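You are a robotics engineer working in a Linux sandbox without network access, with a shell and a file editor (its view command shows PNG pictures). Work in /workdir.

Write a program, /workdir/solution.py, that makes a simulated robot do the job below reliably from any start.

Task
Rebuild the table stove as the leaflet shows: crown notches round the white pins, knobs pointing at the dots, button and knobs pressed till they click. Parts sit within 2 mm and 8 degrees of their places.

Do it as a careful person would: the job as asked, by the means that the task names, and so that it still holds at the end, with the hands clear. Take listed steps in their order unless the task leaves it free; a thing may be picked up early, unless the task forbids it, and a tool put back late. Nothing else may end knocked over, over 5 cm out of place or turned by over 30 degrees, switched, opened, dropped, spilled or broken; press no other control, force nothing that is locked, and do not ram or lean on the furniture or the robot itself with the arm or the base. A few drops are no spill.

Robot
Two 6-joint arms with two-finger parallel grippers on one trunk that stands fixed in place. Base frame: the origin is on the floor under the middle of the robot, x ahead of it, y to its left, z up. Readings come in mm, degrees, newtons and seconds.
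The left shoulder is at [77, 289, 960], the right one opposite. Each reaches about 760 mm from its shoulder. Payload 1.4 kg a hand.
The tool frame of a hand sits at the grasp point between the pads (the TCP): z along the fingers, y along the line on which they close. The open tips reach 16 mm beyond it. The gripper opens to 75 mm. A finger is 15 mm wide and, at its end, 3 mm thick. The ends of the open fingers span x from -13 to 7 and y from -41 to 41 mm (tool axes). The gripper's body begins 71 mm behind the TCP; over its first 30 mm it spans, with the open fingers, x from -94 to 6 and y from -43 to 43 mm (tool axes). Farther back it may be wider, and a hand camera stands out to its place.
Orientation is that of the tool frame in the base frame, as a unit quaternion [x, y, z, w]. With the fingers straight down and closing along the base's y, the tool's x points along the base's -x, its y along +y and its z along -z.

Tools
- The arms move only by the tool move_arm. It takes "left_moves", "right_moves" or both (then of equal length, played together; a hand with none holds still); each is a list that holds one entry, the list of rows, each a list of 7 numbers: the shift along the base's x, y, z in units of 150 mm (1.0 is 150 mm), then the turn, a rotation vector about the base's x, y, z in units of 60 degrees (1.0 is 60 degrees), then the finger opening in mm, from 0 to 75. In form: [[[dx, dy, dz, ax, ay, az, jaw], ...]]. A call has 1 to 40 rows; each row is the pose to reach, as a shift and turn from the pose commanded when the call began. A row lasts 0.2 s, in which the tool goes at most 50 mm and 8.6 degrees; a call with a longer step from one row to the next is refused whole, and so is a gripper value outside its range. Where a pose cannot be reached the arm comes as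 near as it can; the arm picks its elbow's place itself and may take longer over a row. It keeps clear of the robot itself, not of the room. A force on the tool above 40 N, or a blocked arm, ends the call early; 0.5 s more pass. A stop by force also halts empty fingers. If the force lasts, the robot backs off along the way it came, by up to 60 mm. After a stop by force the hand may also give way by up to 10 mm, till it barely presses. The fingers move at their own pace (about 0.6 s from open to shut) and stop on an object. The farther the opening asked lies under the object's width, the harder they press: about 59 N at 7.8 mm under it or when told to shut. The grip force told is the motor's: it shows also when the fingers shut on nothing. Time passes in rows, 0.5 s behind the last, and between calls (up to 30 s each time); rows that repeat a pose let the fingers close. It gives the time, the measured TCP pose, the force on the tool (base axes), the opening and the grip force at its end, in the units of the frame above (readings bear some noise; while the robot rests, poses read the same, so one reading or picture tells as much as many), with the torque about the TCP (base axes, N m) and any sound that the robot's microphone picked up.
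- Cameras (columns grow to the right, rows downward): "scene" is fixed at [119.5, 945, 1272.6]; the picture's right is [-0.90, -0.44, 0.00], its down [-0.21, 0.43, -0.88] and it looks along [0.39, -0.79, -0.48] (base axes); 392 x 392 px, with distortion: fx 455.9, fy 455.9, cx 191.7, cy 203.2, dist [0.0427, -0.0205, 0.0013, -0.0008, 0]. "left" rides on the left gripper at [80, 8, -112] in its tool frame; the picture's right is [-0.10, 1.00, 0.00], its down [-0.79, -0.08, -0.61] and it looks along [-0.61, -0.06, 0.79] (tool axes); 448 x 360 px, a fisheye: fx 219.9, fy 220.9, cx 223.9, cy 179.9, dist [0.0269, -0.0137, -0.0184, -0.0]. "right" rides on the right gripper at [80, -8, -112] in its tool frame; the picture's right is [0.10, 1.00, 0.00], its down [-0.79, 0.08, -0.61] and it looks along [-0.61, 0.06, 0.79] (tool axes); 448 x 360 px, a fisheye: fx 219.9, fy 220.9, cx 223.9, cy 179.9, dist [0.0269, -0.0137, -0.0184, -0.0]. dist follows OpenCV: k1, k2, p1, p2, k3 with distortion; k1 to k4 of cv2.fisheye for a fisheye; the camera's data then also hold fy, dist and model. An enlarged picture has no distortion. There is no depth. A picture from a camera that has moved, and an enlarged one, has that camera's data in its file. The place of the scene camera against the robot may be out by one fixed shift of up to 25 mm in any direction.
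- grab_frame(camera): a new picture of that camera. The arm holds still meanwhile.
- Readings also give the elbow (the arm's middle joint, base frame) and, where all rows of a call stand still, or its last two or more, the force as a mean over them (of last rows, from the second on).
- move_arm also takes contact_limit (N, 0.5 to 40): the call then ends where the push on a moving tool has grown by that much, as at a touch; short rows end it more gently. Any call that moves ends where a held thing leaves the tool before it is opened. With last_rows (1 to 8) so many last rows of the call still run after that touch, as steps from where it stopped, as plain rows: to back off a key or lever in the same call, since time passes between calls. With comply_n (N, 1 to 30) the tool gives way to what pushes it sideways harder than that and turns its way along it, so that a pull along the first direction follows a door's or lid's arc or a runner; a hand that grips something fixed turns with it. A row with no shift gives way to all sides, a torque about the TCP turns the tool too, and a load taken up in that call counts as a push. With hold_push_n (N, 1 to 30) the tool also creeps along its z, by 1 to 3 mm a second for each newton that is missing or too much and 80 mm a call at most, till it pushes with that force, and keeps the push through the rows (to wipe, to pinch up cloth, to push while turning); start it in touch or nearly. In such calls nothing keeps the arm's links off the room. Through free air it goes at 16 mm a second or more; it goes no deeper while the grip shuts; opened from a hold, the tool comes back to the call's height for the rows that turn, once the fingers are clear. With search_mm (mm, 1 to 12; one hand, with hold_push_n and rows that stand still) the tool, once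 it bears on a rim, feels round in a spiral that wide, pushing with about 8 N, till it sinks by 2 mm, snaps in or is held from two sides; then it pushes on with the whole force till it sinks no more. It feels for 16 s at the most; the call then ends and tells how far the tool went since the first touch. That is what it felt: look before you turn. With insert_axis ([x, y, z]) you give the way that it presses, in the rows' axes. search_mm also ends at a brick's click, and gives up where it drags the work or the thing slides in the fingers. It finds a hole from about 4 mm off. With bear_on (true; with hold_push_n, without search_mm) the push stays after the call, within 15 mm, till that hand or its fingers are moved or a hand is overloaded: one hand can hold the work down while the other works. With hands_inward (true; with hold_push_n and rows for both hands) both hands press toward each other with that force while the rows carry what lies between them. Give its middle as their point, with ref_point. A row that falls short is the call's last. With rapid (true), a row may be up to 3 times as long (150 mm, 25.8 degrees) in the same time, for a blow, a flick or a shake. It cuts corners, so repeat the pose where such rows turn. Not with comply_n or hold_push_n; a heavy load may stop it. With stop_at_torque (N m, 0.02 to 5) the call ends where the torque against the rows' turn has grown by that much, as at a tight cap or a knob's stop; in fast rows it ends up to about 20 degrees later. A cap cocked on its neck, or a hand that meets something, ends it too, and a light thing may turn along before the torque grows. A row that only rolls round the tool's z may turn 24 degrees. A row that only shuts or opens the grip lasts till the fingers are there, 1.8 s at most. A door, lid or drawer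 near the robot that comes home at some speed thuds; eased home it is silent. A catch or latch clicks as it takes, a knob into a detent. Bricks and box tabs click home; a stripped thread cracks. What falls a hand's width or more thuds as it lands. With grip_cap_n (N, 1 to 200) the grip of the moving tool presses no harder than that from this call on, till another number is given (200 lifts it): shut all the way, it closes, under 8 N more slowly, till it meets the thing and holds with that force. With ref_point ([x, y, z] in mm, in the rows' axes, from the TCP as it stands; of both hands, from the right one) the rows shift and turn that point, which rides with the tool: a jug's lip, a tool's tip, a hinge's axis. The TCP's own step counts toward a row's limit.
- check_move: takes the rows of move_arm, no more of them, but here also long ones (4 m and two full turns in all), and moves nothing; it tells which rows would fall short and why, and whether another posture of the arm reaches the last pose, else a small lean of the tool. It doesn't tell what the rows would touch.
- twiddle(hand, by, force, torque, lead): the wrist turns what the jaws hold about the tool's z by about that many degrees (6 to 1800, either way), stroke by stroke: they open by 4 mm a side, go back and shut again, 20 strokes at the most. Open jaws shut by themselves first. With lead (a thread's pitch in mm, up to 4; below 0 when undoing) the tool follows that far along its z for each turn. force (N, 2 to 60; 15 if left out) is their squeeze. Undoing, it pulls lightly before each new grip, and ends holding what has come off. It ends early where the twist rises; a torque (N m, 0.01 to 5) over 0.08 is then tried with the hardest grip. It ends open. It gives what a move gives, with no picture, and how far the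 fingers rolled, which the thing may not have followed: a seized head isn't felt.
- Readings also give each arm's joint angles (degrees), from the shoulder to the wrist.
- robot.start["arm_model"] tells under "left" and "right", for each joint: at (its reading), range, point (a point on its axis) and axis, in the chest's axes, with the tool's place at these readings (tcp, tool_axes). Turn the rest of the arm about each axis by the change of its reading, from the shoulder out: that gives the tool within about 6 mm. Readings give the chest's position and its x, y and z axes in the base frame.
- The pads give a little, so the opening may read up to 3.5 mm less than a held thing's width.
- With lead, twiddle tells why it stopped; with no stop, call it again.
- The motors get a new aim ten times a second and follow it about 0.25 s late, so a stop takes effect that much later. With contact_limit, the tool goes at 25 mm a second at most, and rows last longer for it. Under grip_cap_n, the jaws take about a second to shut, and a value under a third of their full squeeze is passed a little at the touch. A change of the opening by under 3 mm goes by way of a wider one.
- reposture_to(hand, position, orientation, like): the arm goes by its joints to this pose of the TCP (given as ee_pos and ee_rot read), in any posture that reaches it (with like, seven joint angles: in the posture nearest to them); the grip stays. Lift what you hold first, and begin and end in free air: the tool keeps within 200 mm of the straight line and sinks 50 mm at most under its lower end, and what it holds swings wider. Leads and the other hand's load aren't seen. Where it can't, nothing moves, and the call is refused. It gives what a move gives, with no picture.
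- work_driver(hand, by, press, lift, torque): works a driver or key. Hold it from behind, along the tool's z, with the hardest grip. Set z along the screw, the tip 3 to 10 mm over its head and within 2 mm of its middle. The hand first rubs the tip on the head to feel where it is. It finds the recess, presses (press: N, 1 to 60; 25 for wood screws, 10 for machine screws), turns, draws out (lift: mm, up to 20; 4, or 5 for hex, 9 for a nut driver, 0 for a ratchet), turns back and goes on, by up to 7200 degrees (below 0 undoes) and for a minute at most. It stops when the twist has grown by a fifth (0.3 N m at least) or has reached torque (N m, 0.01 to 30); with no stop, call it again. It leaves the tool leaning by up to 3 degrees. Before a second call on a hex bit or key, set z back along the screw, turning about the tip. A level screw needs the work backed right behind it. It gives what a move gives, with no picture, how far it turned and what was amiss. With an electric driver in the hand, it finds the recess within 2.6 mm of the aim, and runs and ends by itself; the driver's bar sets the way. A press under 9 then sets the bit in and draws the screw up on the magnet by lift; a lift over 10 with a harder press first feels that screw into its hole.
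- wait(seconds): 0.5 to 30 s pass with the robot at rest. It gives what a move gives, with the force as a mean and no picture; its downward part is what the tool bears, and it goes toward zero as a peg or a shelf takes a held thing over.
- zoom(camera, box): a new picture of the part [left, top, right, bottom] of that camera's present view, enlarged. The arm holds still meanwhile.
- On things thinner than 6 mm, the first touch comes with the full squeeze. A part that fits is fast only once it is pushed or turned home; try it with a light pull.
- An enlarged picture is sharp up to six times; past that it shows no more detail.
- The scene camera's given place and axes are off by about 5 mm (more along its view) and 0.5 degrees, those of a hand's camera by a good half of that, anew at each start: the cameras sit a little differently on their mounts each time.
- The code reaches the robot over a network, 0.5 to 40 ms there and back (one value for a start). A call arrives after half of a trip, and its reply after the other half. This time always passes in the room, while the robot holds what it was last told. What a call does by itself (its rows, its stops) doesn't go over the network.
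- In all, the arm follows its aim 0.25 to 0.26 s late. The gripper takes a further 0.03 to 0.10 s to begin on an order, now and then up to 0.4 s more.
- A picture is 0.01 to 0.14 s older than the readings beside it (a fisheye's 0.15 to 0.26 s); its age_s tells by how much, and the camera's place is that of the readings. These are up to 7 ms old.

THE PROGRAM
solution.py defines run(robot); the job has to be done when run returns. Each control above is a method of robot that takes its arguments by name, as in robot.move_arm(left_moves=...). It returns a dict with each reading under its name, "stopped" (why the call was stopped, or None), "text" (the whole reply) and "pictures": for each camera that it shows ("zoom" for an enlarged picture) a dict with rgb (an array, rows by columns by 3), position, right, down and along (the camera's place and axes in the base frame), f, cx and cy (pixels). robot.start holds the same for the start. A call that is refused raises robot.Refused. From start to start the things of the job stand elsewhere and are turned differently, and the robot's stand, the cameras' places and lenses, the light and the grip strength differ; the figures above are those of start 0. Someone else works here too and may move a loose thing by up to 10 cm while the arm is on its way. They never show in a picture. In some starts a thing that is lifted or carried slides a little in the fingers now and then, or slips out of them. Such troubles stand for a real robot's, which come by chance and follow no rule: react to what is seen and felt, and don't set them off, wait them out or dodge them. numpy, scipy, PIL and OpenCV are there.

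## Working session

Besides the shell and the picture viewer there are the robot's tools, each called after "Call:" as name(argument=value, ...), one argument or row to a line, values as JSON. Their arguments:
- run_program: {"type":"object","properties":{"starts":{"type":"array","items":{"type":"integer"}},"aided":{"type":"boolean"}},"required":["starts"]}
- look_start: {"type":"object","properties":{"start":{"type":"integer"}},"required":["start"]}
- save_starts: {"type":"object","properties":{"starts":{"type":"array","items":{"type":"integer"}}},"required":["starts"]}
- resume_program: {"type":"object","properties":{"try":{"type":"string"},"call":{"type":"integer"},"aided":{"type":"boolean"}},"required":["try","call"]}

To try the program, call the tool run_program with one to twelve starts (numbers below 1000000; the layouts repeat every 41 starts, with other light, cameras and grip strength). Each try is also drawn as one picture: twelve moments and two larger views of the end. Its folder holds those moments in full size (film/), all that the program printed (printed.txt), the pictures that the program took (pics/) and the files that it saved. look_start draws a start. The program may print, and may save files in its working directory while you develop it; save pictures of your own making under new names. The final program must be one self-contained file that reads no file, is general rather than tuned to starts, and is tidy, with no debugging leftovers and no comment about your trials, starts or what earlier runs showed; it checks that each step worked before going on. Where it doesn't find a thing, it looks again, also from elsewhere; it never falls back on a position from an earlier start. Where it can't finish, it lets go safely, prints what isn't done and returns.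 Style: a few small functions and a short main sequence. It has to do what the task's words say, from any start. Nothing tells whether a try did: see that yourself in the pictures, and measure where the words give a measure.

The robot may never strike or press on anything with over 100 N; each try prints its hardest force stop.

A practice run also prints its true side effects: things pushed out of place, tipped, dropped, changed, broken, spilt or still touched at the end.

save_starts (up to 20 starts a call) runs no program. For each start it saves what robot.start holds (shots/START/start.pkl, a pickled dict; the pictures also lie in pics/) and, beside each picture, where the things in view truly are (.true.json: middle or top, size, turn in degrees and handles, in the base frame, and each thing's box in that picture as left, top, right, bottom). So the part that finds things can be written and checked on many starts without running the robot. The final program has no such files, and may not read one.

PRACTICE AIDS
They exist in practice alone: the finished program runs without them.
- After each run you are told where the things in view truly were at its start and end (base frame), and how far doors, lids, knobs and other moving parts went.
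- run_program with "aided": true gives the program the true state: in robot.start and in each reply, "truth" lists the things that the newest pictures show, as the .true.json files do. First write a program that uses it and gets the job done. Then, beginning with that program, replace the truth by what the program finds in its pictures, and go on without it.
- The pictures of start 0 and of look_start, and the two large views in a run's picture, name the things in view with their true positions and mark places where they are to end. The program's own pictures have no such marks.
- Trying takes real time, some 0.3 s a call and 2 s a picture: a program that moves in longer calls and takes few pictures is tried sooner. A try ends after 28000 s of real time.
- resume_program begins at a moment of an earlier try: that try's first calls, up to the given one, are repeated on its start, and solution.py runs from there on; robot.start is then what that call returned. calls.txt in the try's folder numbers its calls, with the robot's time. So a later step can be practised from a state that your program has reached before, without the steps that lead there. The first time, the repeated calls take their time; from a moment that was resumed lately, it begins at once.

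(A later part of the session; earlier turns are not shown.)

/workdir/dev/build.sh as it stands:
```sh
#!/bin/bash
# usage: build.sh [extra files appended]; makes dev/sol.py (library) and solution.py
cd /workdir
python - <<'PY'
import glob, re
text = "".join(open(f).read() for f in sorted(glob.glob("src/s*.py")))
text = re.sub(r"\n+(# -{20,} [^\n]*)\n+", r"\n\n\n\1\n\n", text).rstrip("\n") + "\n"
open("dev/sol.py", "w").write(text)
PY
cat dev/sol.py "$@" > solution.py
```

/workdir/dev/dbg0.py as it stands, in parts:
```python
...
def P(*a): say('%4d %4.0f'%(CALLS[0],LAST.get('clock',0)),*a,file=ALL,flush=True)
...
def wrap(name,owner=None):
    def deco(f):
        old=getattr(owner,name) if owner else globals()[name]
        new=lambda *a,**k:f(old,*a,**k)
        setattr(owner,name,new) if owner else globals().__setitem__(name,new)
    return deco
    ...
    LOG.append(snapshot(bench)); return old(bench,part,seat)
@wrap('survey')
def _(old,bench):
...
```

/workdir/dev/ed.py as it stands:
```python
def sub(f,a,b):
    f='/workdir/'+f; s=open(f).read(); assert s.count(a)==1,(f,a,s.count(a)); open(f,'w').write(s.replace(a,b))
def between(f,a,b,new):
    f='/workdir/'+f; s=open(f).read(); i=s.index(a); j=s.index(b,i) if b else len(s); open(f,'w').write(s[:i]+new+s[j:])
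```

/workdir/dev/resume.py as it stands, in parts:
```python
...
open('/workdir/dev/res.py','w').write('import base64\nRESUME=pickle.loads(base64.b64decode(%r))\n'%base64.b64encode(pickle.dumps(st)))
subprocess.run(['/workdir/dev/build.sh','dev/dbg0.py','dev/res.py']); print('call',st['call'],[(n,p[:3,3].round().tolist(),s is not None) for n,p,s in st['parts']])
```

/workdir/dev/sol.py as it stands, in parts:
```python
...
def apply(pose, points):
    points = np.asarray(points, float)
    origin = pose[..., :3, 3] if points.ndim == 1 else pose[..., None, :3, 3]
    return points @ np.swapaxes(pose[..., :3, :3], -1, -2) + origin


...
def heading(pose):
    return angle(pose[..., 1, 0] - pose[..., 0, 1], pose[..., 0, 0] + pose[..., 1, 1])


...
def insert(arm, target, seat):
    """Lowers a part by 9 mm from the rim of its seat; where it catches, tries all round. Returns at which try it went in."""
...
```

View /workdir/v/m.png

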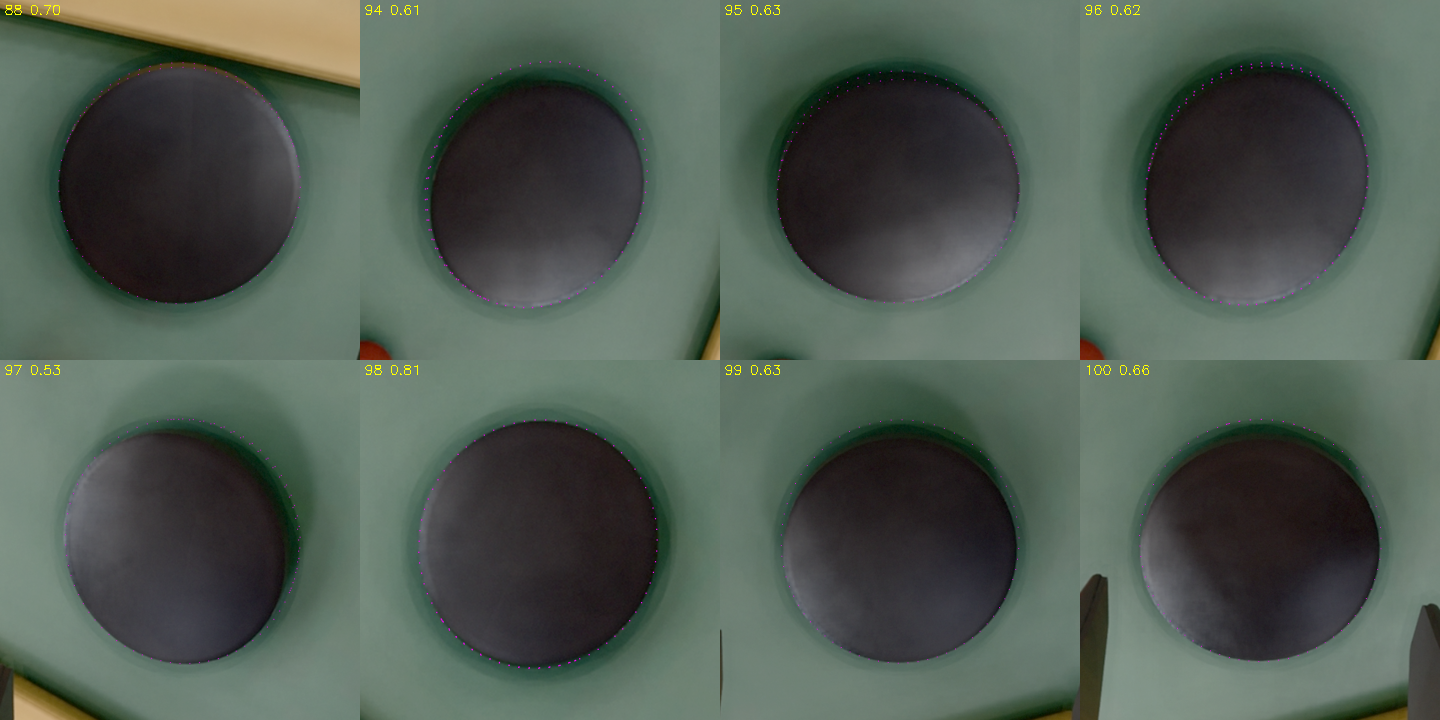

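```bash
cd /workdir && python - <<'EOF'
import sys; sys.path.insert(0,'dev')
from ed import *
sub('dev/dbg0.py',"@wrap('survey')","""@wrap('find_leaflet')
def _(old,bench):
    n=CALLS[0]; old(bench); P('leaflet',None if bench.leaflet is None else (apply(bench.leaflet,[92,0,0]).round(),heading(bench.leaflet).round()),'calls',CALLS[0]-n)
@wrap('survey')""")
EOF
dev/build.sh dev/dbg0.py && python dev/lint.py dev/sol.py | grep -v "unused local"; rm -rf dev/src_040; cp -r src dev/src_040; df -h /workdir | tail -1
```

```text
unused globals ['run', 'stove_shape']
stored only set()
max line 141 lines 1948
/dev/vda        252G   11G   72G  13% /
```

Call:
run_program(
  starts=[36,77,118,0,224,59,276,55,71,78,46,74],
  aided=false,
)

```text
start 36: the program ran to its end; ended at 1055 s after 689 calls; force stops 0; side effects: none; picture: runs/040_start36/film.png
truly, at the start (base frame, mm): table stove middle [401.0, 181.0, 784.0], turned -85.0 degrees; large burner crown middle [535.0, -119.0, 761.0], turned -67.0 degrees; large flame ring middle [711.0, -120.0, 745.0], turned -89.0 degrees; large stove cap middle [478.0, -303.0, 746.0], turned 49.0 degrees; stove pan support middle [507.0, 495.0, 775.0], turned 88.0 degrees; small burner crown middle [510.0, -220.0, 761.0], turned -160.0 degrees; small flame ring middle [284.0, -281.0, 745.0], turned -29.0 degrees; small stove cap middle [427.0, -146.0, 754.0], turned 61.0 degrees; stove pan support middle [272.0, 505.0, 775.0], turned -27.0 degrees; stove knob middle [335.0, -80.0, 758.0], turned -127.0 degrees; stove knob middle [309.0, -200.0, 758.0], turned 116.0 degrees; spark button middle [365.0, -288.0, 748.0], turned 125.0 degrees; burner board middle [410.0, -145.0, 747.0], turned -90.0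 degrees
truly, at the end (base frame, mm): table stove middle [401.0, 181.0, 784.0], turned -85.0 degrees; large burner crown middle [411.0, 270.0, 817.0], turned -85.0 degrees; large flame ring middle [411.0, 269.0, 830.0], turned -6.0 degrees; large stove cap middle [410.0, 269.0, 836.0], turned 73.0 degrees; stove pan support middle [411.0, 270.0, 829.0], turned 5.0 degrees; small burner crown middle [427.0, 95.0, 817.0], turned -84.0 degrees; small flame ring middle [426.0, 95.0, 830.0], turned -174.0 degrees; small stove cap middle [426.0, 96.0, 836.0], turned 76.0 degrees; stove pan support middle [427.0, 94.0, 829.0], turned -175.0 degrees; stove knob middle [313.0, 84.0, 813.0], turned -85.0 degrees; stove knob middle [296.0, 259.0, 813.0], turned -85.0 degrees; spark button middle [304.0, 172.0, 811.0], turned 160.0 degrees; support board middle [396.0, 495.0, 744.0], turned -90.0 degrees; burner board middle [410.0, -145.0, 747.0], turned -90.0 degrees
210 Trying again: the small flame ring is not where it lay
689 The stove is rebuilt.
689 END calls 689 pics 209 real 1452 cpu 83

start 77: the program ran to its end; ended at 972 s after 611 calls; force stops 0; side effects: none; picture: runs/040_start77/film.png
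truly, at the start (base frame, mm): table stove middle [401.0, 181.0, 784.0], turned -85.0 degrees; large burner crown middle [535.0, -119.0, 761.0], turned -67.0 degrees; large flame ring middle [711.0, -120.0, 745.0], turned -89.0 degrees; large stove cap middle [478.0, -303.0, 746.0], turned 49.0 degrees; stove pan support middle [507.0, 495.0, 775.0], turned 88.0 degrees; small burner crown middle [510.0, -220.0, 761.0], turned -160.0 degrees; small flame ring middle [284.0, -281.0, 745.0], turned -29.0 degrees; small stove cap middle [427.0, -146.0, 754.0], turned 61.0 degrees; stove pan support middle [272.0, 505.0, 775.0], turned -27.0 degrees; stove knob middle [335.0, -80.0, 758.0], turned -127.0 degrees; stove knob middle [309.0, -200.0, 758.0], turned 116.0 degrees; spark button middle [365.0, -288.0, 748.0], turned 125.0 degrees; burner board middle [410.0, -145.0, 747.0], turned -90.0 degrees
truly, at the end (base frame, mm): table stove middle [401.0, 181.0, 784.0], turned -85.0 degrees; large burner crown middle [411.0, 270.0, 817.0], turned -85.0 degrees; large flame ring middle [411.0, 269.0, 830.0], turned -5.0 degrees; large stove cap middle [411.0, 269.0, 836.0], turned -47.0 degrees; stove pan support middle [410.0, 270.0, 829.0], turned 5.0 degrees; small burner crown middle [427.0, 94.0, 817.0], turned -84.0 degrees; small flame ring middle [428.0, 95.0, 830.0], turned -154.0 degrees; small stove cap middle [428.0, 95.0, 836.0], turned 66.0 degrees; stove pan support middle [427.0, 95.0, 829.0], turned -175.0 degrees; stove knob middle [313.0, 84.0, 813.0], turned -86.0 degrees; stove knob middle [296.0, 259.0, 813.0], turned -85.0 degrees; spark button middle [304.0, 172.0, 811.0], turned 161.0 degrees; support board middle [396.0, 495.0, 744.0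], turned -90.0 degrees; burner board middle [410.0, -145.0, 747.0], turned -90.0 degrees
611 The stove is rebuilt.
611 END calls 611 pics 174 real 1341 cpu 70

start 118: the program ran to its end; ended at 990 s after 633 calls; force stops 0; side effects: none; picture: runs/040_start118/film.png
truly, at the start (base frame, mm): table stove middle [401.0, 181.0, 784.0], turned -85.0 degrees; large burner crown middle [535.0, -119.0, 761.0], turned -67.0 degrees; large flame ring middle [711.0, -120.0, 745.0], turned -89.0 degrees; large stove cap middle [478.0, -303.0, 746.0], turned 49.0 degrees; stove pan support middle [507.0, 495.0, 775.0], turned 88.0 degrees; small burner crown middle [510.0, -220.0, 761.0], turned -160.0 degrees; small flame ring middle [284.0, -281.0, 745.0], turned -29.0 degrees; small stove cap middle [427.0, -146.0, 754.0], turned 61.0 degrees; stove pan support middle [272.0, 505.0, 775.0], turned -27.0 degrees; stove knob middle [335.0, -80.0, 758.0], turned -127.0 degrees; stove knob middle [309.0, -200.0, 758.0], turned 116.0 degrees; spark button middle [365.0, -288.0, 748.0], turned 125.0 degrees; burner board middle [410.0, -145.0, 747.0], turned -90.0 degrees
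truly, at the end (base frame, mm): table stove middle [401.0, 181.0, 784.0], turned -85.0 degrees; large burner crown middle [411.0, 270.0, 817.0], turned -85.0 degrees; large flame ring middle [412.0, 270.0, 830.0], turned -6.0 degrees; large stove cap middle [412.0, 271.0, 836.0], turned -117.0 degrees; stove pan support middle [411.0, 270.0, 829.0], turned 5.0 degrees; small burner crown middle [427.0, 94.0, 817.0], turned -84.0 degrees; small flame ring middle [428.0, 94.0, 830.0], turned -154.0 degrees; small stove cap middle [428.0, 94.0, 836.0], turned 76.0 degrees; stove pan support middle [428.0, 95.0, 829.0], turned -175.0 degrees; stove knob middle [313.0, 84.0, 813.0], turned -85.0 degrees; stove knob middle [296.0, 259.0, 813.0], turned -85.0 degrees; spark button middle [304.0, 172.0, 811.0], turned 170.0 degrees; support board middle [396.0, 495.0, 744.0], turned -90.0 degrees; burner board middle [410.0, -145.0, 747.0], turned -90.0 degrees
633 The stove is rebuilt.
633 END calls 633 pics 193 real 1409 cpu 75

start 0: the program ran to its end; ended at 1196 s after 744 calls; force stops 0; side effects: none; picture: runs/040_start0/film.png
truly, at the start (base frame, mm): table stove middle [561.0, 148.0, 784.0], turned -90.0 degrees; large burner crown middle [660.0, -123.0, 761.0], turned 60.0 degrees; large flame ring middle [397.0, -249.0, 750.0], turned -180.0 degrees; large stove cap middle [578.0, -338.0, 746.0], turned 42.0 degrees; stove pan support middle [670.0, 468.0, 771.0], turned -28.0 degrees; small burner crown middle [660.0, -270.0, 761.0], turned -160.0 degrees; small flame ring middle [411.0, -311.0, 750.0], turned -135.0 degrees; small stove cap middle [747.0, -171.0, 746.0], turned 129.0 degrees; stove pan support middle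 [459.0, 513.0, 771.0], turned 162.0 degrees; stove knob middle [489.0, -94.0, 758.0], turned 75.0 degrees; stove knob middle [375.0, -112.0, 750.0], turned 27.0 degrees; spark button middle [504.0, -220.0, 756.0], turned -169.0 degrees; burner board middle [560.0, -195.0, 747.0], turned -90.0 degrees
truly, at the end (base frame, mm): table stove middle [561.0, 148.0, 784.0], turned -90.0 degrees; large burner crown middle [579.0, 236.0, 817.0], turned -90.0 degrees; large flame ring middle [579.0, 235.0, 830.0], turned 142.0 degrees; large stove cap middle [579.0, 235.0, 836.0], turned -39.0 degrees; stove pan support middle [579.0, 235.0, 829.0], turned -90.0 degrees; small burner crown middle [579.0, 60.0, 817.0], turned -90.0 degrees; small flame ring middle [579.0, 59.0, 830.0], turned -24.0 degrees; small stove cap middle [579.0, 59.0, 836.0], turned 19.0 degrees; stove pan support middle [579.0, 60.0, 829.0], turned 90.0 degrees; stove knob middle [464.0, 236.0, 813.0], turned -90.0 degrees; stove knob middle [464.0, 60.0, 813.0], turned -90.0 degrees; spark button middle [464.0, 148.0, 811.0], turned 62.0 degrees; support board middle [544.0, 430.0, 744.0], turned -90.0 degrees
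744 The stove is rebuilt.
744 END calls 744 pics 195 real 1594 cpu 75

start 224: the program ran to its end; ended at 1276 s after 778 calls; force stops 0; side effects: none; picture: runs/040_start224/film.png
truly, at the start (base frame, mm): table stove middle [554.0, 185.0, 784.0], turned -178.0 degrees; large burner crown middle [662.0, -169.0, 761.0], turned -86.0 degrees; large flame ring middle [541.0, -368.0, 745.0], turned -73.0 degrees; large stove cap middle [588.0, -292.0, 754.0], turned 168.0 degrees; stove pan support middle [686.0, 479.0, 771.0], turned 142.0 degrees; small burner crown middle [679.0, -315.0, 753.0], turned 165.0 degrees; small flame ring middle [425.0, -297.0, 753.0], turned -179.0 degrees; small stove cap middle [747.0, -183.0, 746.0], turned -54.0 degrees; stove pan support middle [448.0, 488.0, 771.0], turned -178.0 degrees; stove knob middle [416.0, -88.0, 758.0], turned 74.0 degrees; stove knob middle [410.0, -201.0, 758.0], turned -133.0 degrees; spark button middle [472.0, -225.0, 756.0], turned 72.0 degrees
truly, at the end (base frame, mm): table stove middle [554.0, 185.0, 784.0], turned -178.0 degrees; large burner crown middle [643.0, 169.0, 817.0], turned -179.0 degrees; large flame ring middle [643.0, 169.0, 830.0], turned -5.0 degrees; large stove cap middle [644.0, 169.0, 836.0], turned 36.0 degrees; stove pan support middle [466.0, 164.0, 829.0], turned 92.0 degrees; small burner crown middle [466.0, 165.0, 817.0], turned -178.0 degrees; small flame ring middle [466.0, 165.0, 830.0], turned -104.0 degrees; small stove cap middle [465.0, 166.0, 836.0], turned -16.0 degrees; stove pan support middle [642.0, 170.0, 829.0], turned -88.0 degrees; stove knob middle [639.0, 284.0, 813.0], turned -179.0 degrees; stove knob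 middle [463.0, 279.0, 813.0], turned -178.0 degrees; spark button middle [551.0, 282.0, 811.0], turned 160.0 degrees; burner board middle [554.0, -189.0, 747.0], turned -92.0 degrees; support board middle [568.0, 441.0, 744.0], turned -89.0 degrees
283 Trying again: the small flame ring is not where it lay
540 Trying again: the part slipped out of the fingers
778 The stove is rebuilt.
778 END calls 778 pics 211 real 1701 cpu 92

start 59: the program ran to its end; ended at 1286 s after 837 calls; force stops 0; side effects: none; picture: runs/040_start59/film.png
truly, at the start (base frame, mm): table stove middle [522.0, 185.0, 784.0], turned 91.0 degrees; large burner crown middle [579.0, -88.0, 761.0], turned 110.0 degrees; large flame ring middle [390.0, -276.0, 749.0], turned -177.0 degrees; large stove cap middle [477.0, -73.0, 754.0], turned -120.0 degrees; stove pan support middle [604.0, 568.0, 771.0], turned 132.0 degrees; small burner crown middle [614.0, -321.0, 753.0], turned -111.0 degrees; small flame ring middle [583.0, -184.0, 753.0], turned 19.0 degrees; small stove cap middle [709.0, -77.0, 746.0], turned 143.0 degrees; stove pan support middle [398.0, 566.0, 771.0], turned 8.0 degrees; stove knob middle [391.0, -53.0, 758.0], turned -16.0 degrees; stove knob middle [324.0, -216.0, 750.0], turned -167.0 degrees; spark button middle [554.0, -286.0, 748.0], turned -67.0 degrees; burner board middle [510.0, -145.0, 747.0], turned -90.0 degrees
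truly, at the end (base frame, mm): table stove middle [522.0, 185.0, 784.0], turned 91.0 degrees; large burner crown middle [505.0, 97.0, 817.0], turned 90.0 degrees; large flame ring middle [505.0, 97.0, 830.0], turned -129.0 degrees; large stove cap middle [505.0, 97.0, 836.0], turned -145.0 degrees; stove pan support middle [504.0, 272.0, 829.0], turned -179.0 degrees; small burner crown middle [504.0, 272.0, 817.0], turned 91.0 degrees; small flame ring middle [504.0, 272.0, 830.0], turned 60.0 degrees; small stove cap middle [504.0, 271.0, 836.0], turned 52.0 degrees; stove pan support middle [506.0, 97.0, 829.0], turned -89.0 degrees; stove knob middle [618.0, 274.0, 813.0], turned 94.0 degrees; stove knob middle [620.0, 98.0, 813.0], turned 91.0 degrees; spark button middle [619.0, 186.0, 811.0], turned -177.0 degrees; support board middle [492.0, 492.0, 744.0], turned -90.0 degrees; burner board middle [510.0, -145.0, 747.0], turned -90.0 degrees
194 Trying again: the small crown is not where it lay
837 The stove is rebuilt.
837 END calls 837 pics 239 real 1742 cpu 99

start 276: the program ran to its end; ended at 1198 s after 738 calls; force stops 0; side effects: none; picture: runs/040_start276/film.png
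truly, at the start (base frame, mm): table stove middle [509.0, 237.0, 784.0], turned 86.0 degrees; large burner crown middle [541.0, -25.0, 761.0], turned -30.0 degrees; large flame ring middle [552.0, -106.0, 753.0], turned -117.0 degrees; large stove cap middle [354.0, -183.0, 750.0], turned 119.0 degrees; stove pan support middle [658.0, 576.0, 771.0], turned 169.0 degrees; small burner crown middle [562.0, -183.0, 761.0], turned -53.0 degrees; small flame ring middle [326.0, -69.0, 745.0], turned -18.0 degrees; small stove cap middle [708.0, -80.0, 746.0], turned -132.0 degrees; stove pan support middle [470.0, 618.0, 771.0], turned 9.0 degrees; stove knob middle [464.0, 12.0, 758.0], turned -132.0 degrees; stove knob middle [462.0, -107.0, 758.0], turned -26.0 degrees; spark button middle [465.0, -164.0, 756.0], turned 173.0 degrees; burner board middle [510.0, -95.0, 747.0], turned -90.0 degrees
truly, at the end (base frame, mm): table stove middle [509.0, 237.0, 784.0], turned 86.0 degrees; large burner crown middle [485.0, 150.0, 817.0], turned 87.0 degrees; large flame ring middle [484.0, 150.0, 830.0], turned 77.0 degrees; large stove cap middle [484.0, 150.0, 836.0], turned -56.0 degrees; stove pan support middle [485.0, 150.0, 829.0], turned -4.0 degrees; small burner crown middle [496.0, 326.0, 817.0], turned 87.0 degrees; small flame ring middle [496.0, 326.0, 830.0], turned -113.0 degrees; small stove cap middle [496.0, 326.0, 836.0], turned -9.0 degrees; stove pan support middle [497.0, 326.0, 829.0], turned -4.0 degrees; stove knob middle [600.0, 143.0, 813.0], turned 87.0 degrees; stove knob middle [611.0, 319.0, 813.0], turned 87.0 degrees; spark button middle [605.0, 231.0, 811.0], turned -174.0 degrees; support board middle [496.0, 545.0, 744.0],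 turned -87.0 degrees
738 The stove is rebuilt.
738 END calls 738 pics 197 real 1594 cpu 86

start 55: the program ran to its end; ended at 1081 s after 710 calls; force stops 0; side effects: none; picture: runs/040_start55/film.png
truly, at the start (base frame, mm): table stove middle [443.0, 187.0, 784.0], turned -92.0 degrees; large burner crown middle [567.0, -59.0, 753.0], turned -18.0 degrees; large flame ring middle [280.0, -340.0, 745.0], turned 47.0 degrees; large stove cap middle [237.0, -230.0, 746.0], turned -14.0 degrees; stove pan support middle [516.0, 538.0, 775.0], turned -117.0 degrees; small burner crown middle [735.0, -152.0, 753.0], turned -165.0 degrees; small flame ring middle [268.0, 25.0, 745.0], turned 99.0 degrees; small stove cap middle [467.0, -265.0, 747.0], turned 26.0 degrees; stove pan support middle [286.0, 574.0, 771.0], turned 82.0 degrees; stove knob middle [362.0, -66.0, 758.0], turned -80.0 degrees; stove knob middle [349.0, -136.0, 758.0], turned -117.0 degrees; spark button middle [407.0, -299.0, 748.0], turned 46.0 degrees; burner board middle [410.0, -145.0, 747.0], turned -90.0 degrees; support board middle [414.0, 485.0, 744.0], turned -92.0 degrees; stove leaflet middle [708.0, 207.0, 873.0], turned -91.0 degrees
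truly, at the end (base frame, mm): table stove middle [443.0, 187.0, 784.0], turned -92.0 degrees; large burner crown middle [463.0, 274.0, 817.0], turned -91.0 degrees; large flame ring middle [464.0, 273.0, 830.0], turned -71.0 degrees; large stove cap middle [463.0, 273.0, 836.0], turned 148.0 degrees; stove pan support middle [459.0, 99.0, 829.0], turned 178.0 degrees; small burner crown middle [458.0, 99.0, 817.0], turned -93.0 degrees; small flame ring middle [457.0, 99.0, 830.0], turned 83.0 degrees; small stove cap middle [457.0, 99.0, 836.0], turned 161.0 degrees; stove pan support middle [464.0, 275.0, 829.0], turned -91.0 degrees; stove knob middle [348.0, 278.0, 813.0], turned -91.0 degrees; stove knob middle [343.0, 102.0, 813.0], turned -91.0 degrees; spark button middle [346.0, 190.0, 811.0], turned -62.0 degrees; support board middle [414.0, 485.0, 744.0], turned -92.0 degrees; burner board middle [410.0, -145.0, 747.0], turned -90.0 degrees
710 The stove is rebuilt.
710 END calls 710 pics 205 real 1529 cpu 81

start 71: the program ran to its end; ended at 1227 s after 791 calls; force stops 0; side effects: none; picture: runs/040_start71/film.png
truly, at the start (base frame, mm): table stove middle [509.0, 237.0, 784.0], turned 86.0 degrees; large burner crown middle [541.0, -25.0, 761.0], turned -30.0 degrees; large flame ring middle [552.0, -106.0, 753.0], turned -117.0 degrees; large stove cap middle [354.0, -183.0, 750.0], turned 119.0 degrees; stove pan support middle [658.0, 576.0, 771.0], turned 169.0 degrees; small burner crown middle [562.0, -183.0, 761.0], turned -53.0 degrees; small flame ring middle [326.0, -69.0, 745.0], turned -18.0 degrees; small stove cap middle [708.0, -80.0, 746.0], turned -132.0 degrees; stove pan support middle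 [470.0, 618.0, 771.0], turned 9.0 degrees; stove knob middle [464.0, 12.0, 758.0], turned -132.0 degrees; stove knob middle [462.0, -107.0, 758.0], turned -26.0 degrees; spark button middle [465.0, -164.0, 756.0], turned 173.0 degrees; burner board middle [510.0, -95.0, 747.0], turned -90.0 degrees
truly, at the end (base frame, mm): table stove middle [509.0, 237.0, 784.0], turned 86.0 degrees; large burner crown middle [486.0, 151.0, 817.0], turned 86.0 degrees; large flame ring middle [485.0, 151.0, 830.0], turned 78.0 degrees; large stove cap middle [486.0, 150.0, 836.0], turned 165.0 degrees; stove pan support middle [486.0, 150.0, 829.0], turned -4.0 degrees; small burner crown middle [497.0, 326.0, 817.0], turned 86.0 degrees; small flame ring middle [497.0, 326.0, 830.0], turned -113.0 degrees; small stove cap middle [497.0, 327.0, 836.0], turned -120.0 degrees; stove pan support middle [497.0, 326.0, 829.0], turned -3.0 degrees; stove knob middle [600.0, 143.0, 813.0], turned 87.0 degrees; stove knob middle [611.0, 319.0, 813.0], turned 87.0 degrees; spark button middle [605.0, 231.0, 811.0], turned -153.0 degrees; support board middle [496.0, 545.0, 744.0], turned -87.0 degrees
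174 Trying again: the large crown is not where it lay
791 The stove is rebuilt.
791 END calls 791 pics 219 real 1619 cpu 91

start 78: the program ran to its end; ended at 1160 s after 756 calls; force stops 0; side effects: none; picture: runs/040_start78/film.png
truly, at the start (base frame, mm): table stove middle [503.0, 69.0, 784.0], turned -92.0 degrees; large burner crown middle [610.0, -173.0, 761.0], turned 60.0 degrees; large flame ring middle [459.0, -390.0, 745.0], turned -150.0 degrees; large stove cap middle [596.0, -407.0, 746.0], turned 36.0 degrees; stove pan support middle [628.0, 442.0, 771.0], turned 105.0 degrees; small burner crown middle [752.0, -276.0, 753.0], turned 104.0 degrees; small flame ring middle [404.0, -302.0, 753.0], turned 173.0 degrees; small stove cap middle [365.0, -385.0, 746.0], turned 3.0 degrees; stove pan support middle [405.0, 440.0, 771.0], turned 132.0 degrees; stove knob middle [401.0, -227.0, 758.0], turned 104.0 degrees; stove knob middle [454.0, -272.0, 758.0], turned 132.0 degrees; spark button middle [467.0, -334.0, 756.0], turned 153.0 degrees; burner board middle [510.0, -245.0, 747.0], turned -90.0 degrees
truly, at the end (base frame, mm): table stove middle [503.0, 69.0, 784.0], turned -92.0 degrees; large burner crown middle [524.0, 157.0, 817.0], turned -92.0 degrees; large flame ring middle [523.0, 156.0, 830.0], turned -88.0 degrees; large stove cap middle [523.0, 157.0, 836.0], turned -43.0 degrees; stove pan support middle [519.0, -19.0, 829.0], turned 88.0 degrees; small burner crown middle [519.0, -20.0, 817.0], turned -91.0 degrees; small flame ring middle [519.0, -20.0, 830.0], turned 50.0 degrees; small stove cap middle [520.0, -20.0, 836.0], turned 18.0 degrees; stove pan support middle [525.0, 157.0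, 829.0], turned -2.0 degrees; stove knob middle [409.0, 160.0, 813.0], turned -94.0 degrees; stove knob middle [404.0, -16.0, 813.0], turned -92.0 degrees; spark button middle [406.0, 72.0, 811.0], turned -149.0 degrees; burner board middle [510.0, -245.0, 747.0], turned -90.0 degrees; support board middle [516.0, 397.0, 744.0], turned -88.0 degrees
756 The stove is rebuilt.
756 END calls 756 pics 216 real 1593 cpu 80

start 46: the program ran to its end; ended at 920 s after 629 calls; force stops 0; side effects: none; picture: runs/040_start46/film.png
truly, at the start (base frame, mm): table stove middle [384.0, 242.0, 784.0], turned -90.0 degrees; large burner crown middle [481.0, -1.0, 761.0], turned -82.0 degrees; large flame ring middle [420.0, -100.0, 753.0], turned -1.0 degrees; large stove cap middle [212.0, 145.0, 746.0], turned -91.0 degrees; stove pan support middle [435.0, 601.0, 771.0], turned -180.0 degrees; small burner crown middle [493.0, -197.0, 761.0], turned -144.0 degrees; small flame ring middle [379.0, 16.0, 753.0], turned -22.0 degrees; small stove cap middle [205.0, -109.0, 747.0], turned -13.0 degrees; stove pan support middle [245.0, 548.0, 775.0], turned -96.0 degrees; stove knob middle [300.0, -31.0, 758.0], turned 59.0 degrees; stove knob middle [261.0, -92.0, 758.0], turned 168.0 degrees; spark button middle [335.0, -252.0, 748.0], turned 15.0 degrees; burner board middle [361.0, -92.0, 747.0], turned -92.0 degrees; support board middle [347.0, 546.0, 744.0], turned -97.0 degrees; stove leaflet middle [656.0, 220.0, 873.0], turned -87.0 degrees
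truly, at the end (base frame, mm): table stove middle [384.0, 242.0, 784.0], turned -90.0 degrees; large burner crown middle [402.0, 330.0, 817.0], turned -90.0 degrees; large flame ring middle [402.0, 330.0, 830.0], turned 53.0 degrees; large stove cap middle [403.0, 330.0, 836.0], turned -86.0 degrees; stove pan support middle [402.0, 331.0, 829.0], turned -180.0 degrees; small burner crown middle [402.0, 154.0, 817.0], turned -90.0 degrees; small flame ring middle [403.0, 154.0, 830.0], turned -19.0 degrees; small stove cap middle [404.0, 154.0, 836.0], turned -160.0 degrees; stove pan support middle [403.0, 154.0, 829.0], turned -180.0 degrees; stove knob middle [287.0, 154.0, 813.0], turned -91.0 degrees; stove knob middle [287.0, 330.0, 813.0], turned -90.0 degrees; spark button middle [287.0, 242.0, 811.0], turned 93.0 degrees; support board middle [347.0, 546.0, 744.0], turned -97.0 degrees; burner board middle [360.0, -92.0, 747.0], turned -92.0 degrees
629 The stove is rebuilt.
629 END calls 629 pics 201 real 1317 cpu 69

start 74: the program ran to its end; ended at 1083 s after 656 calls; force stops 0; side effects: none; picture: runs/040_start74/film.png
truly, at the start (base frame, mm): table stove middle [550.0, 227.0, 784.0], turned -94.0 degrees; large burner crown middle [634.0, -44.0, 761.0], turned -35.0 degrees; large flame ring middle [537.0, -300.0, 745.0], turned 102.0 degrees; large stove cap middle [475.0, -229.0, 746.0], turned 3.0 degrees; stove pan support middle [610.0, 569.0, 775.0], turned 104.0 degrees; small burner crown middle [546.0, -172.0, 761.0], turned 84.0 degrees; small flame ring middle [493.0, -80.0, 753.0], turned 137.0 degrees; small stove cap middle [705.0, -158.0, 746.0], turned 59.0 degrees; stove pan support middle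 [393.0, 561.0, 775.0], turned 65.0 degrees; stove knob middle [375.0, -78.0, 758.0], turned -131.0 degrees; stove knob middle [358.0, -165.0, 756.0], turned -138.0 degrees; spark button middle [449.0, -293.0, 748.0], turned 161.0 degrees; burner board middle [512.0, -92.0, 747.0], turned -91.0 degrees
truly, at the end (base frame, mm): table stove middle [550.0, 227.0, 784.0], turned -94.0 degrees; large burner crown middle [574.0, 314.0, 817.0], turned -95.0 degrees; large flame ring middle [574.0, 314.0, 830.0], turned 175.0 degrees; large stove cap middle [574.0, 314.0, 836.0], turned 67.0 degrees; stove pan support middle [562.0, 137.0, 829.0], turned 175.0 degrees; small burner crown middle [561.0, 137.0, 817.0], turned -95.0 degrees; small flame ring middle [562.0, 137.0, 830.0], turned 172.0 degrees; small stove cap middle [562.0, 137.0, 836.0], turned -126.0 degrees; stove pan support middle [575.0, 314.0, 829.0], turned 86.0 degrees; stove knob middle [460.0, 322.0, 813.0], turned -94.0 degrees; stove knob middle [447.0, 146.0, 813.0], turned -96.0 degrees; spark button middle [454.0, 234.0, 811.0], turned 34.0 degrees; support board middle [526.0, 532.0, 744.0], turned -93.0 degrees
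135 Trying again: the part slipped out of the fingers
179 Trying again: the small crown is not where it lay
656 The stove is rebuilt.
656 END calls 656 pics 181 real 1432 cpu 80
```

```bash
cd /workdir && dev/build.sh && python dev/lint.py solution.py | grep -v "unused local"; wc -l solution.py; grep -n "open(\|pickle\|truth\|dbg\|DEBUG\|imwrite\|\.save" solution.py | head; cp solution.py dev/clean_040.py; ls runs | tail -15
```

```text
unused globals ['run', 'stove_shape']
stored only set()
max line 141 lines 1948
1948 solution.py
039_start30
039_start31
039_start36
040_start0
040_start118
040_start224
040_start276
040_start36
040_start46
040_start55
040_start59
040_start71
040_start74
040_start77
040_start78
```

```bash
cd /workdir && grep -n "print(" solution.py | head -40; tail -120 solution.py
```

```text
1666:            print(f"The {part.kind.name} has come off its seat.")
1935:            print("Trying again:", mishap)
1946:        print("Not done: " + ", ".join(undone) if undone else "The stove is rebuilt.")
1948:        print("The stove is not rebuilt:", mishap)
    """Pushes an inserted part home, a knob or the button till it clicks, and eases off. Whether that worked."""
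    flush, clicks = raised(arm.aim, 9 - seat.depth), seat.kind in CONTROLS

    def home():
        return clicked(arm) if clicks else arm.tool[2, 3] - target[2, 3] < 2.2

    for beyond in (6, 11, 17) if clicks else (4, 9):
        if not home():
            arm.play(raised(flush, np.linspace((arm.aim - flush)[2, 3], -beyond, 5)[[1, 2, 3, 4, 4]]))
    done = home()
    arm.play(raised(flush, np.full(2, -4.5 if clicks else -2)))
    return done


def press_with_fingertips(leg, seat, grasp):
    """Pushes a knob or the button, which has popped loose as it was let go from this grasp, till it clicks again."""
    arm, part = leg.arm, leg.part
    touching = shift(*apply(part.pose, [0, 0, part.kind.shape.height]) - apply(grasp, [3, 0, 16])) @ grasp
    arm.set_jaw(0)
    arm.settle(raised(touching, 8))
    arm.slide(raised(touching, 1), 3)
    press(arm, touching, seat)
    arm.slide(raised(touching, 30))
    let_go(leg, 15)
    if not clicked(arm):
        raise Mishap(f"the {part.kind.name} doesn't click")


def fit_part(bench, leg, seat):
    """Sets a held part into its seat and checks it there."""
    arm, part = leg.arm, leg.part
    for _ in range(2):
        target, arm.sounds = aim(bench, leg, seat), ""
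        tries = insert(arm, target, seat)
        bench.doubted |= part.kind in CAPS and tries != 1
        if tries and press(arm, target, seat):
            break
        arm.slide(raised(target, seat.depth + 25))
        measure_held(leg)
    else:
        raise Mishap(f"the {part.kind.name} doesn't go in")
    grasp = arm.tool
    let_go(leg, hover(part.kind))
    if part.kind in CONTROLS and not clicked(arm):
        press_with_fingertips(leg, seat, grasp)
    part.seat = seat
    bench.doubted |= not sits_right(bench, leg) or not bench.empty_seats()


def move(bench, leg, seat):
    """Carries out a leg. After a mishap the hand is empty, and the part has to be looked for anew."""
    part, tried = leg.part, [leg.part.pose @ leg.grip]
    try:
        if not approach(bench, leg):
            return
        origin = part.pose
        pick(leg)
        tried.append(leg.goal @ leg.grip)
        carry(bench, leg, hover(part.kind) + (seat.depth - 30 if leg.way == "seat" else -10))
        if leg.way == "seat":
            return fit_part(bench, leg, seat)
        set_down(bench, leg)
        let_go(leg, hover(part.kind))
        if leg.way == "turn":
            bench.forget(part)
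    except MISHAPS as mishap:
        bench.mishaps.append(tried[0 if isinstance(mishap, Dropped) else -1])
        bench.doubted |= len(tried) > 1 or part.middle[2] > STOVE_TOP
        with suppress(*MISHAPS):
            if holds(leg.arm, part.kind):
                put_back(bench, leg, origin)
        bench.forget(part)
        let_go(leg, 25)
        raise


def advance(bench, seat):
    """Carries out the next leg toward filling a seat; what lies in the way goes first. False if no part is found for it."""
    look_for_lost(bench)
    look_all_over(bench, seat.kind)
    parts = bench.in_the_way(seat)
    if parts:
        leg = plan(bench, parts[0], seat if len(parts) == 1 and parts[0].kind is seat.kind else None)
    elif bench.loose(seat.kind):
        leg = cheapest(plan(bench, part, seat) for part in bench.loose(seat.kind))
    else:
        return False
    if leg.cost >= NEVER:
        bench.forget(leg.part)
        raise Mishap(f"no grip was found for the {leg.part.kind.name}")
    move(bench, leg, seat)
    return True


def rebuild(bench):
    """Fills the seats in their order, by as many legs and new tries as it takes, and looks the result over."""
    tries = Counter()
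    while (bench.empty_seats() or bench.doubted) and max(tries.values(), default=0) < 24:
        seat = next(iter(bench.empty_seats()), None)
        tries[seat] += 1
        try:
            if bench.doubted:
                review(bench)
            elif not advance(bench, seat):
                break
        except MISHAPS as mishap:
            print("Trying again:", mishap)


def run(robot):
    arms = [Arm(robot, "left"), Arm(robot, "right")]
    try:
        bench = Bench(arms, *study_stove(arms))
        survey(bench)
        rebuild(bench)
        bench.use(None)
        undone = [seat.kind.name for seat in bench.empty_seats()] + (["the last check"] if bench.doubted else [])
        print("Not done: " + ", ".join(undone) if undone else "The stove is rebuilt.")
    except MISHAPS as mishap:
        print("The stove is not rebuilt:", mishap)
```

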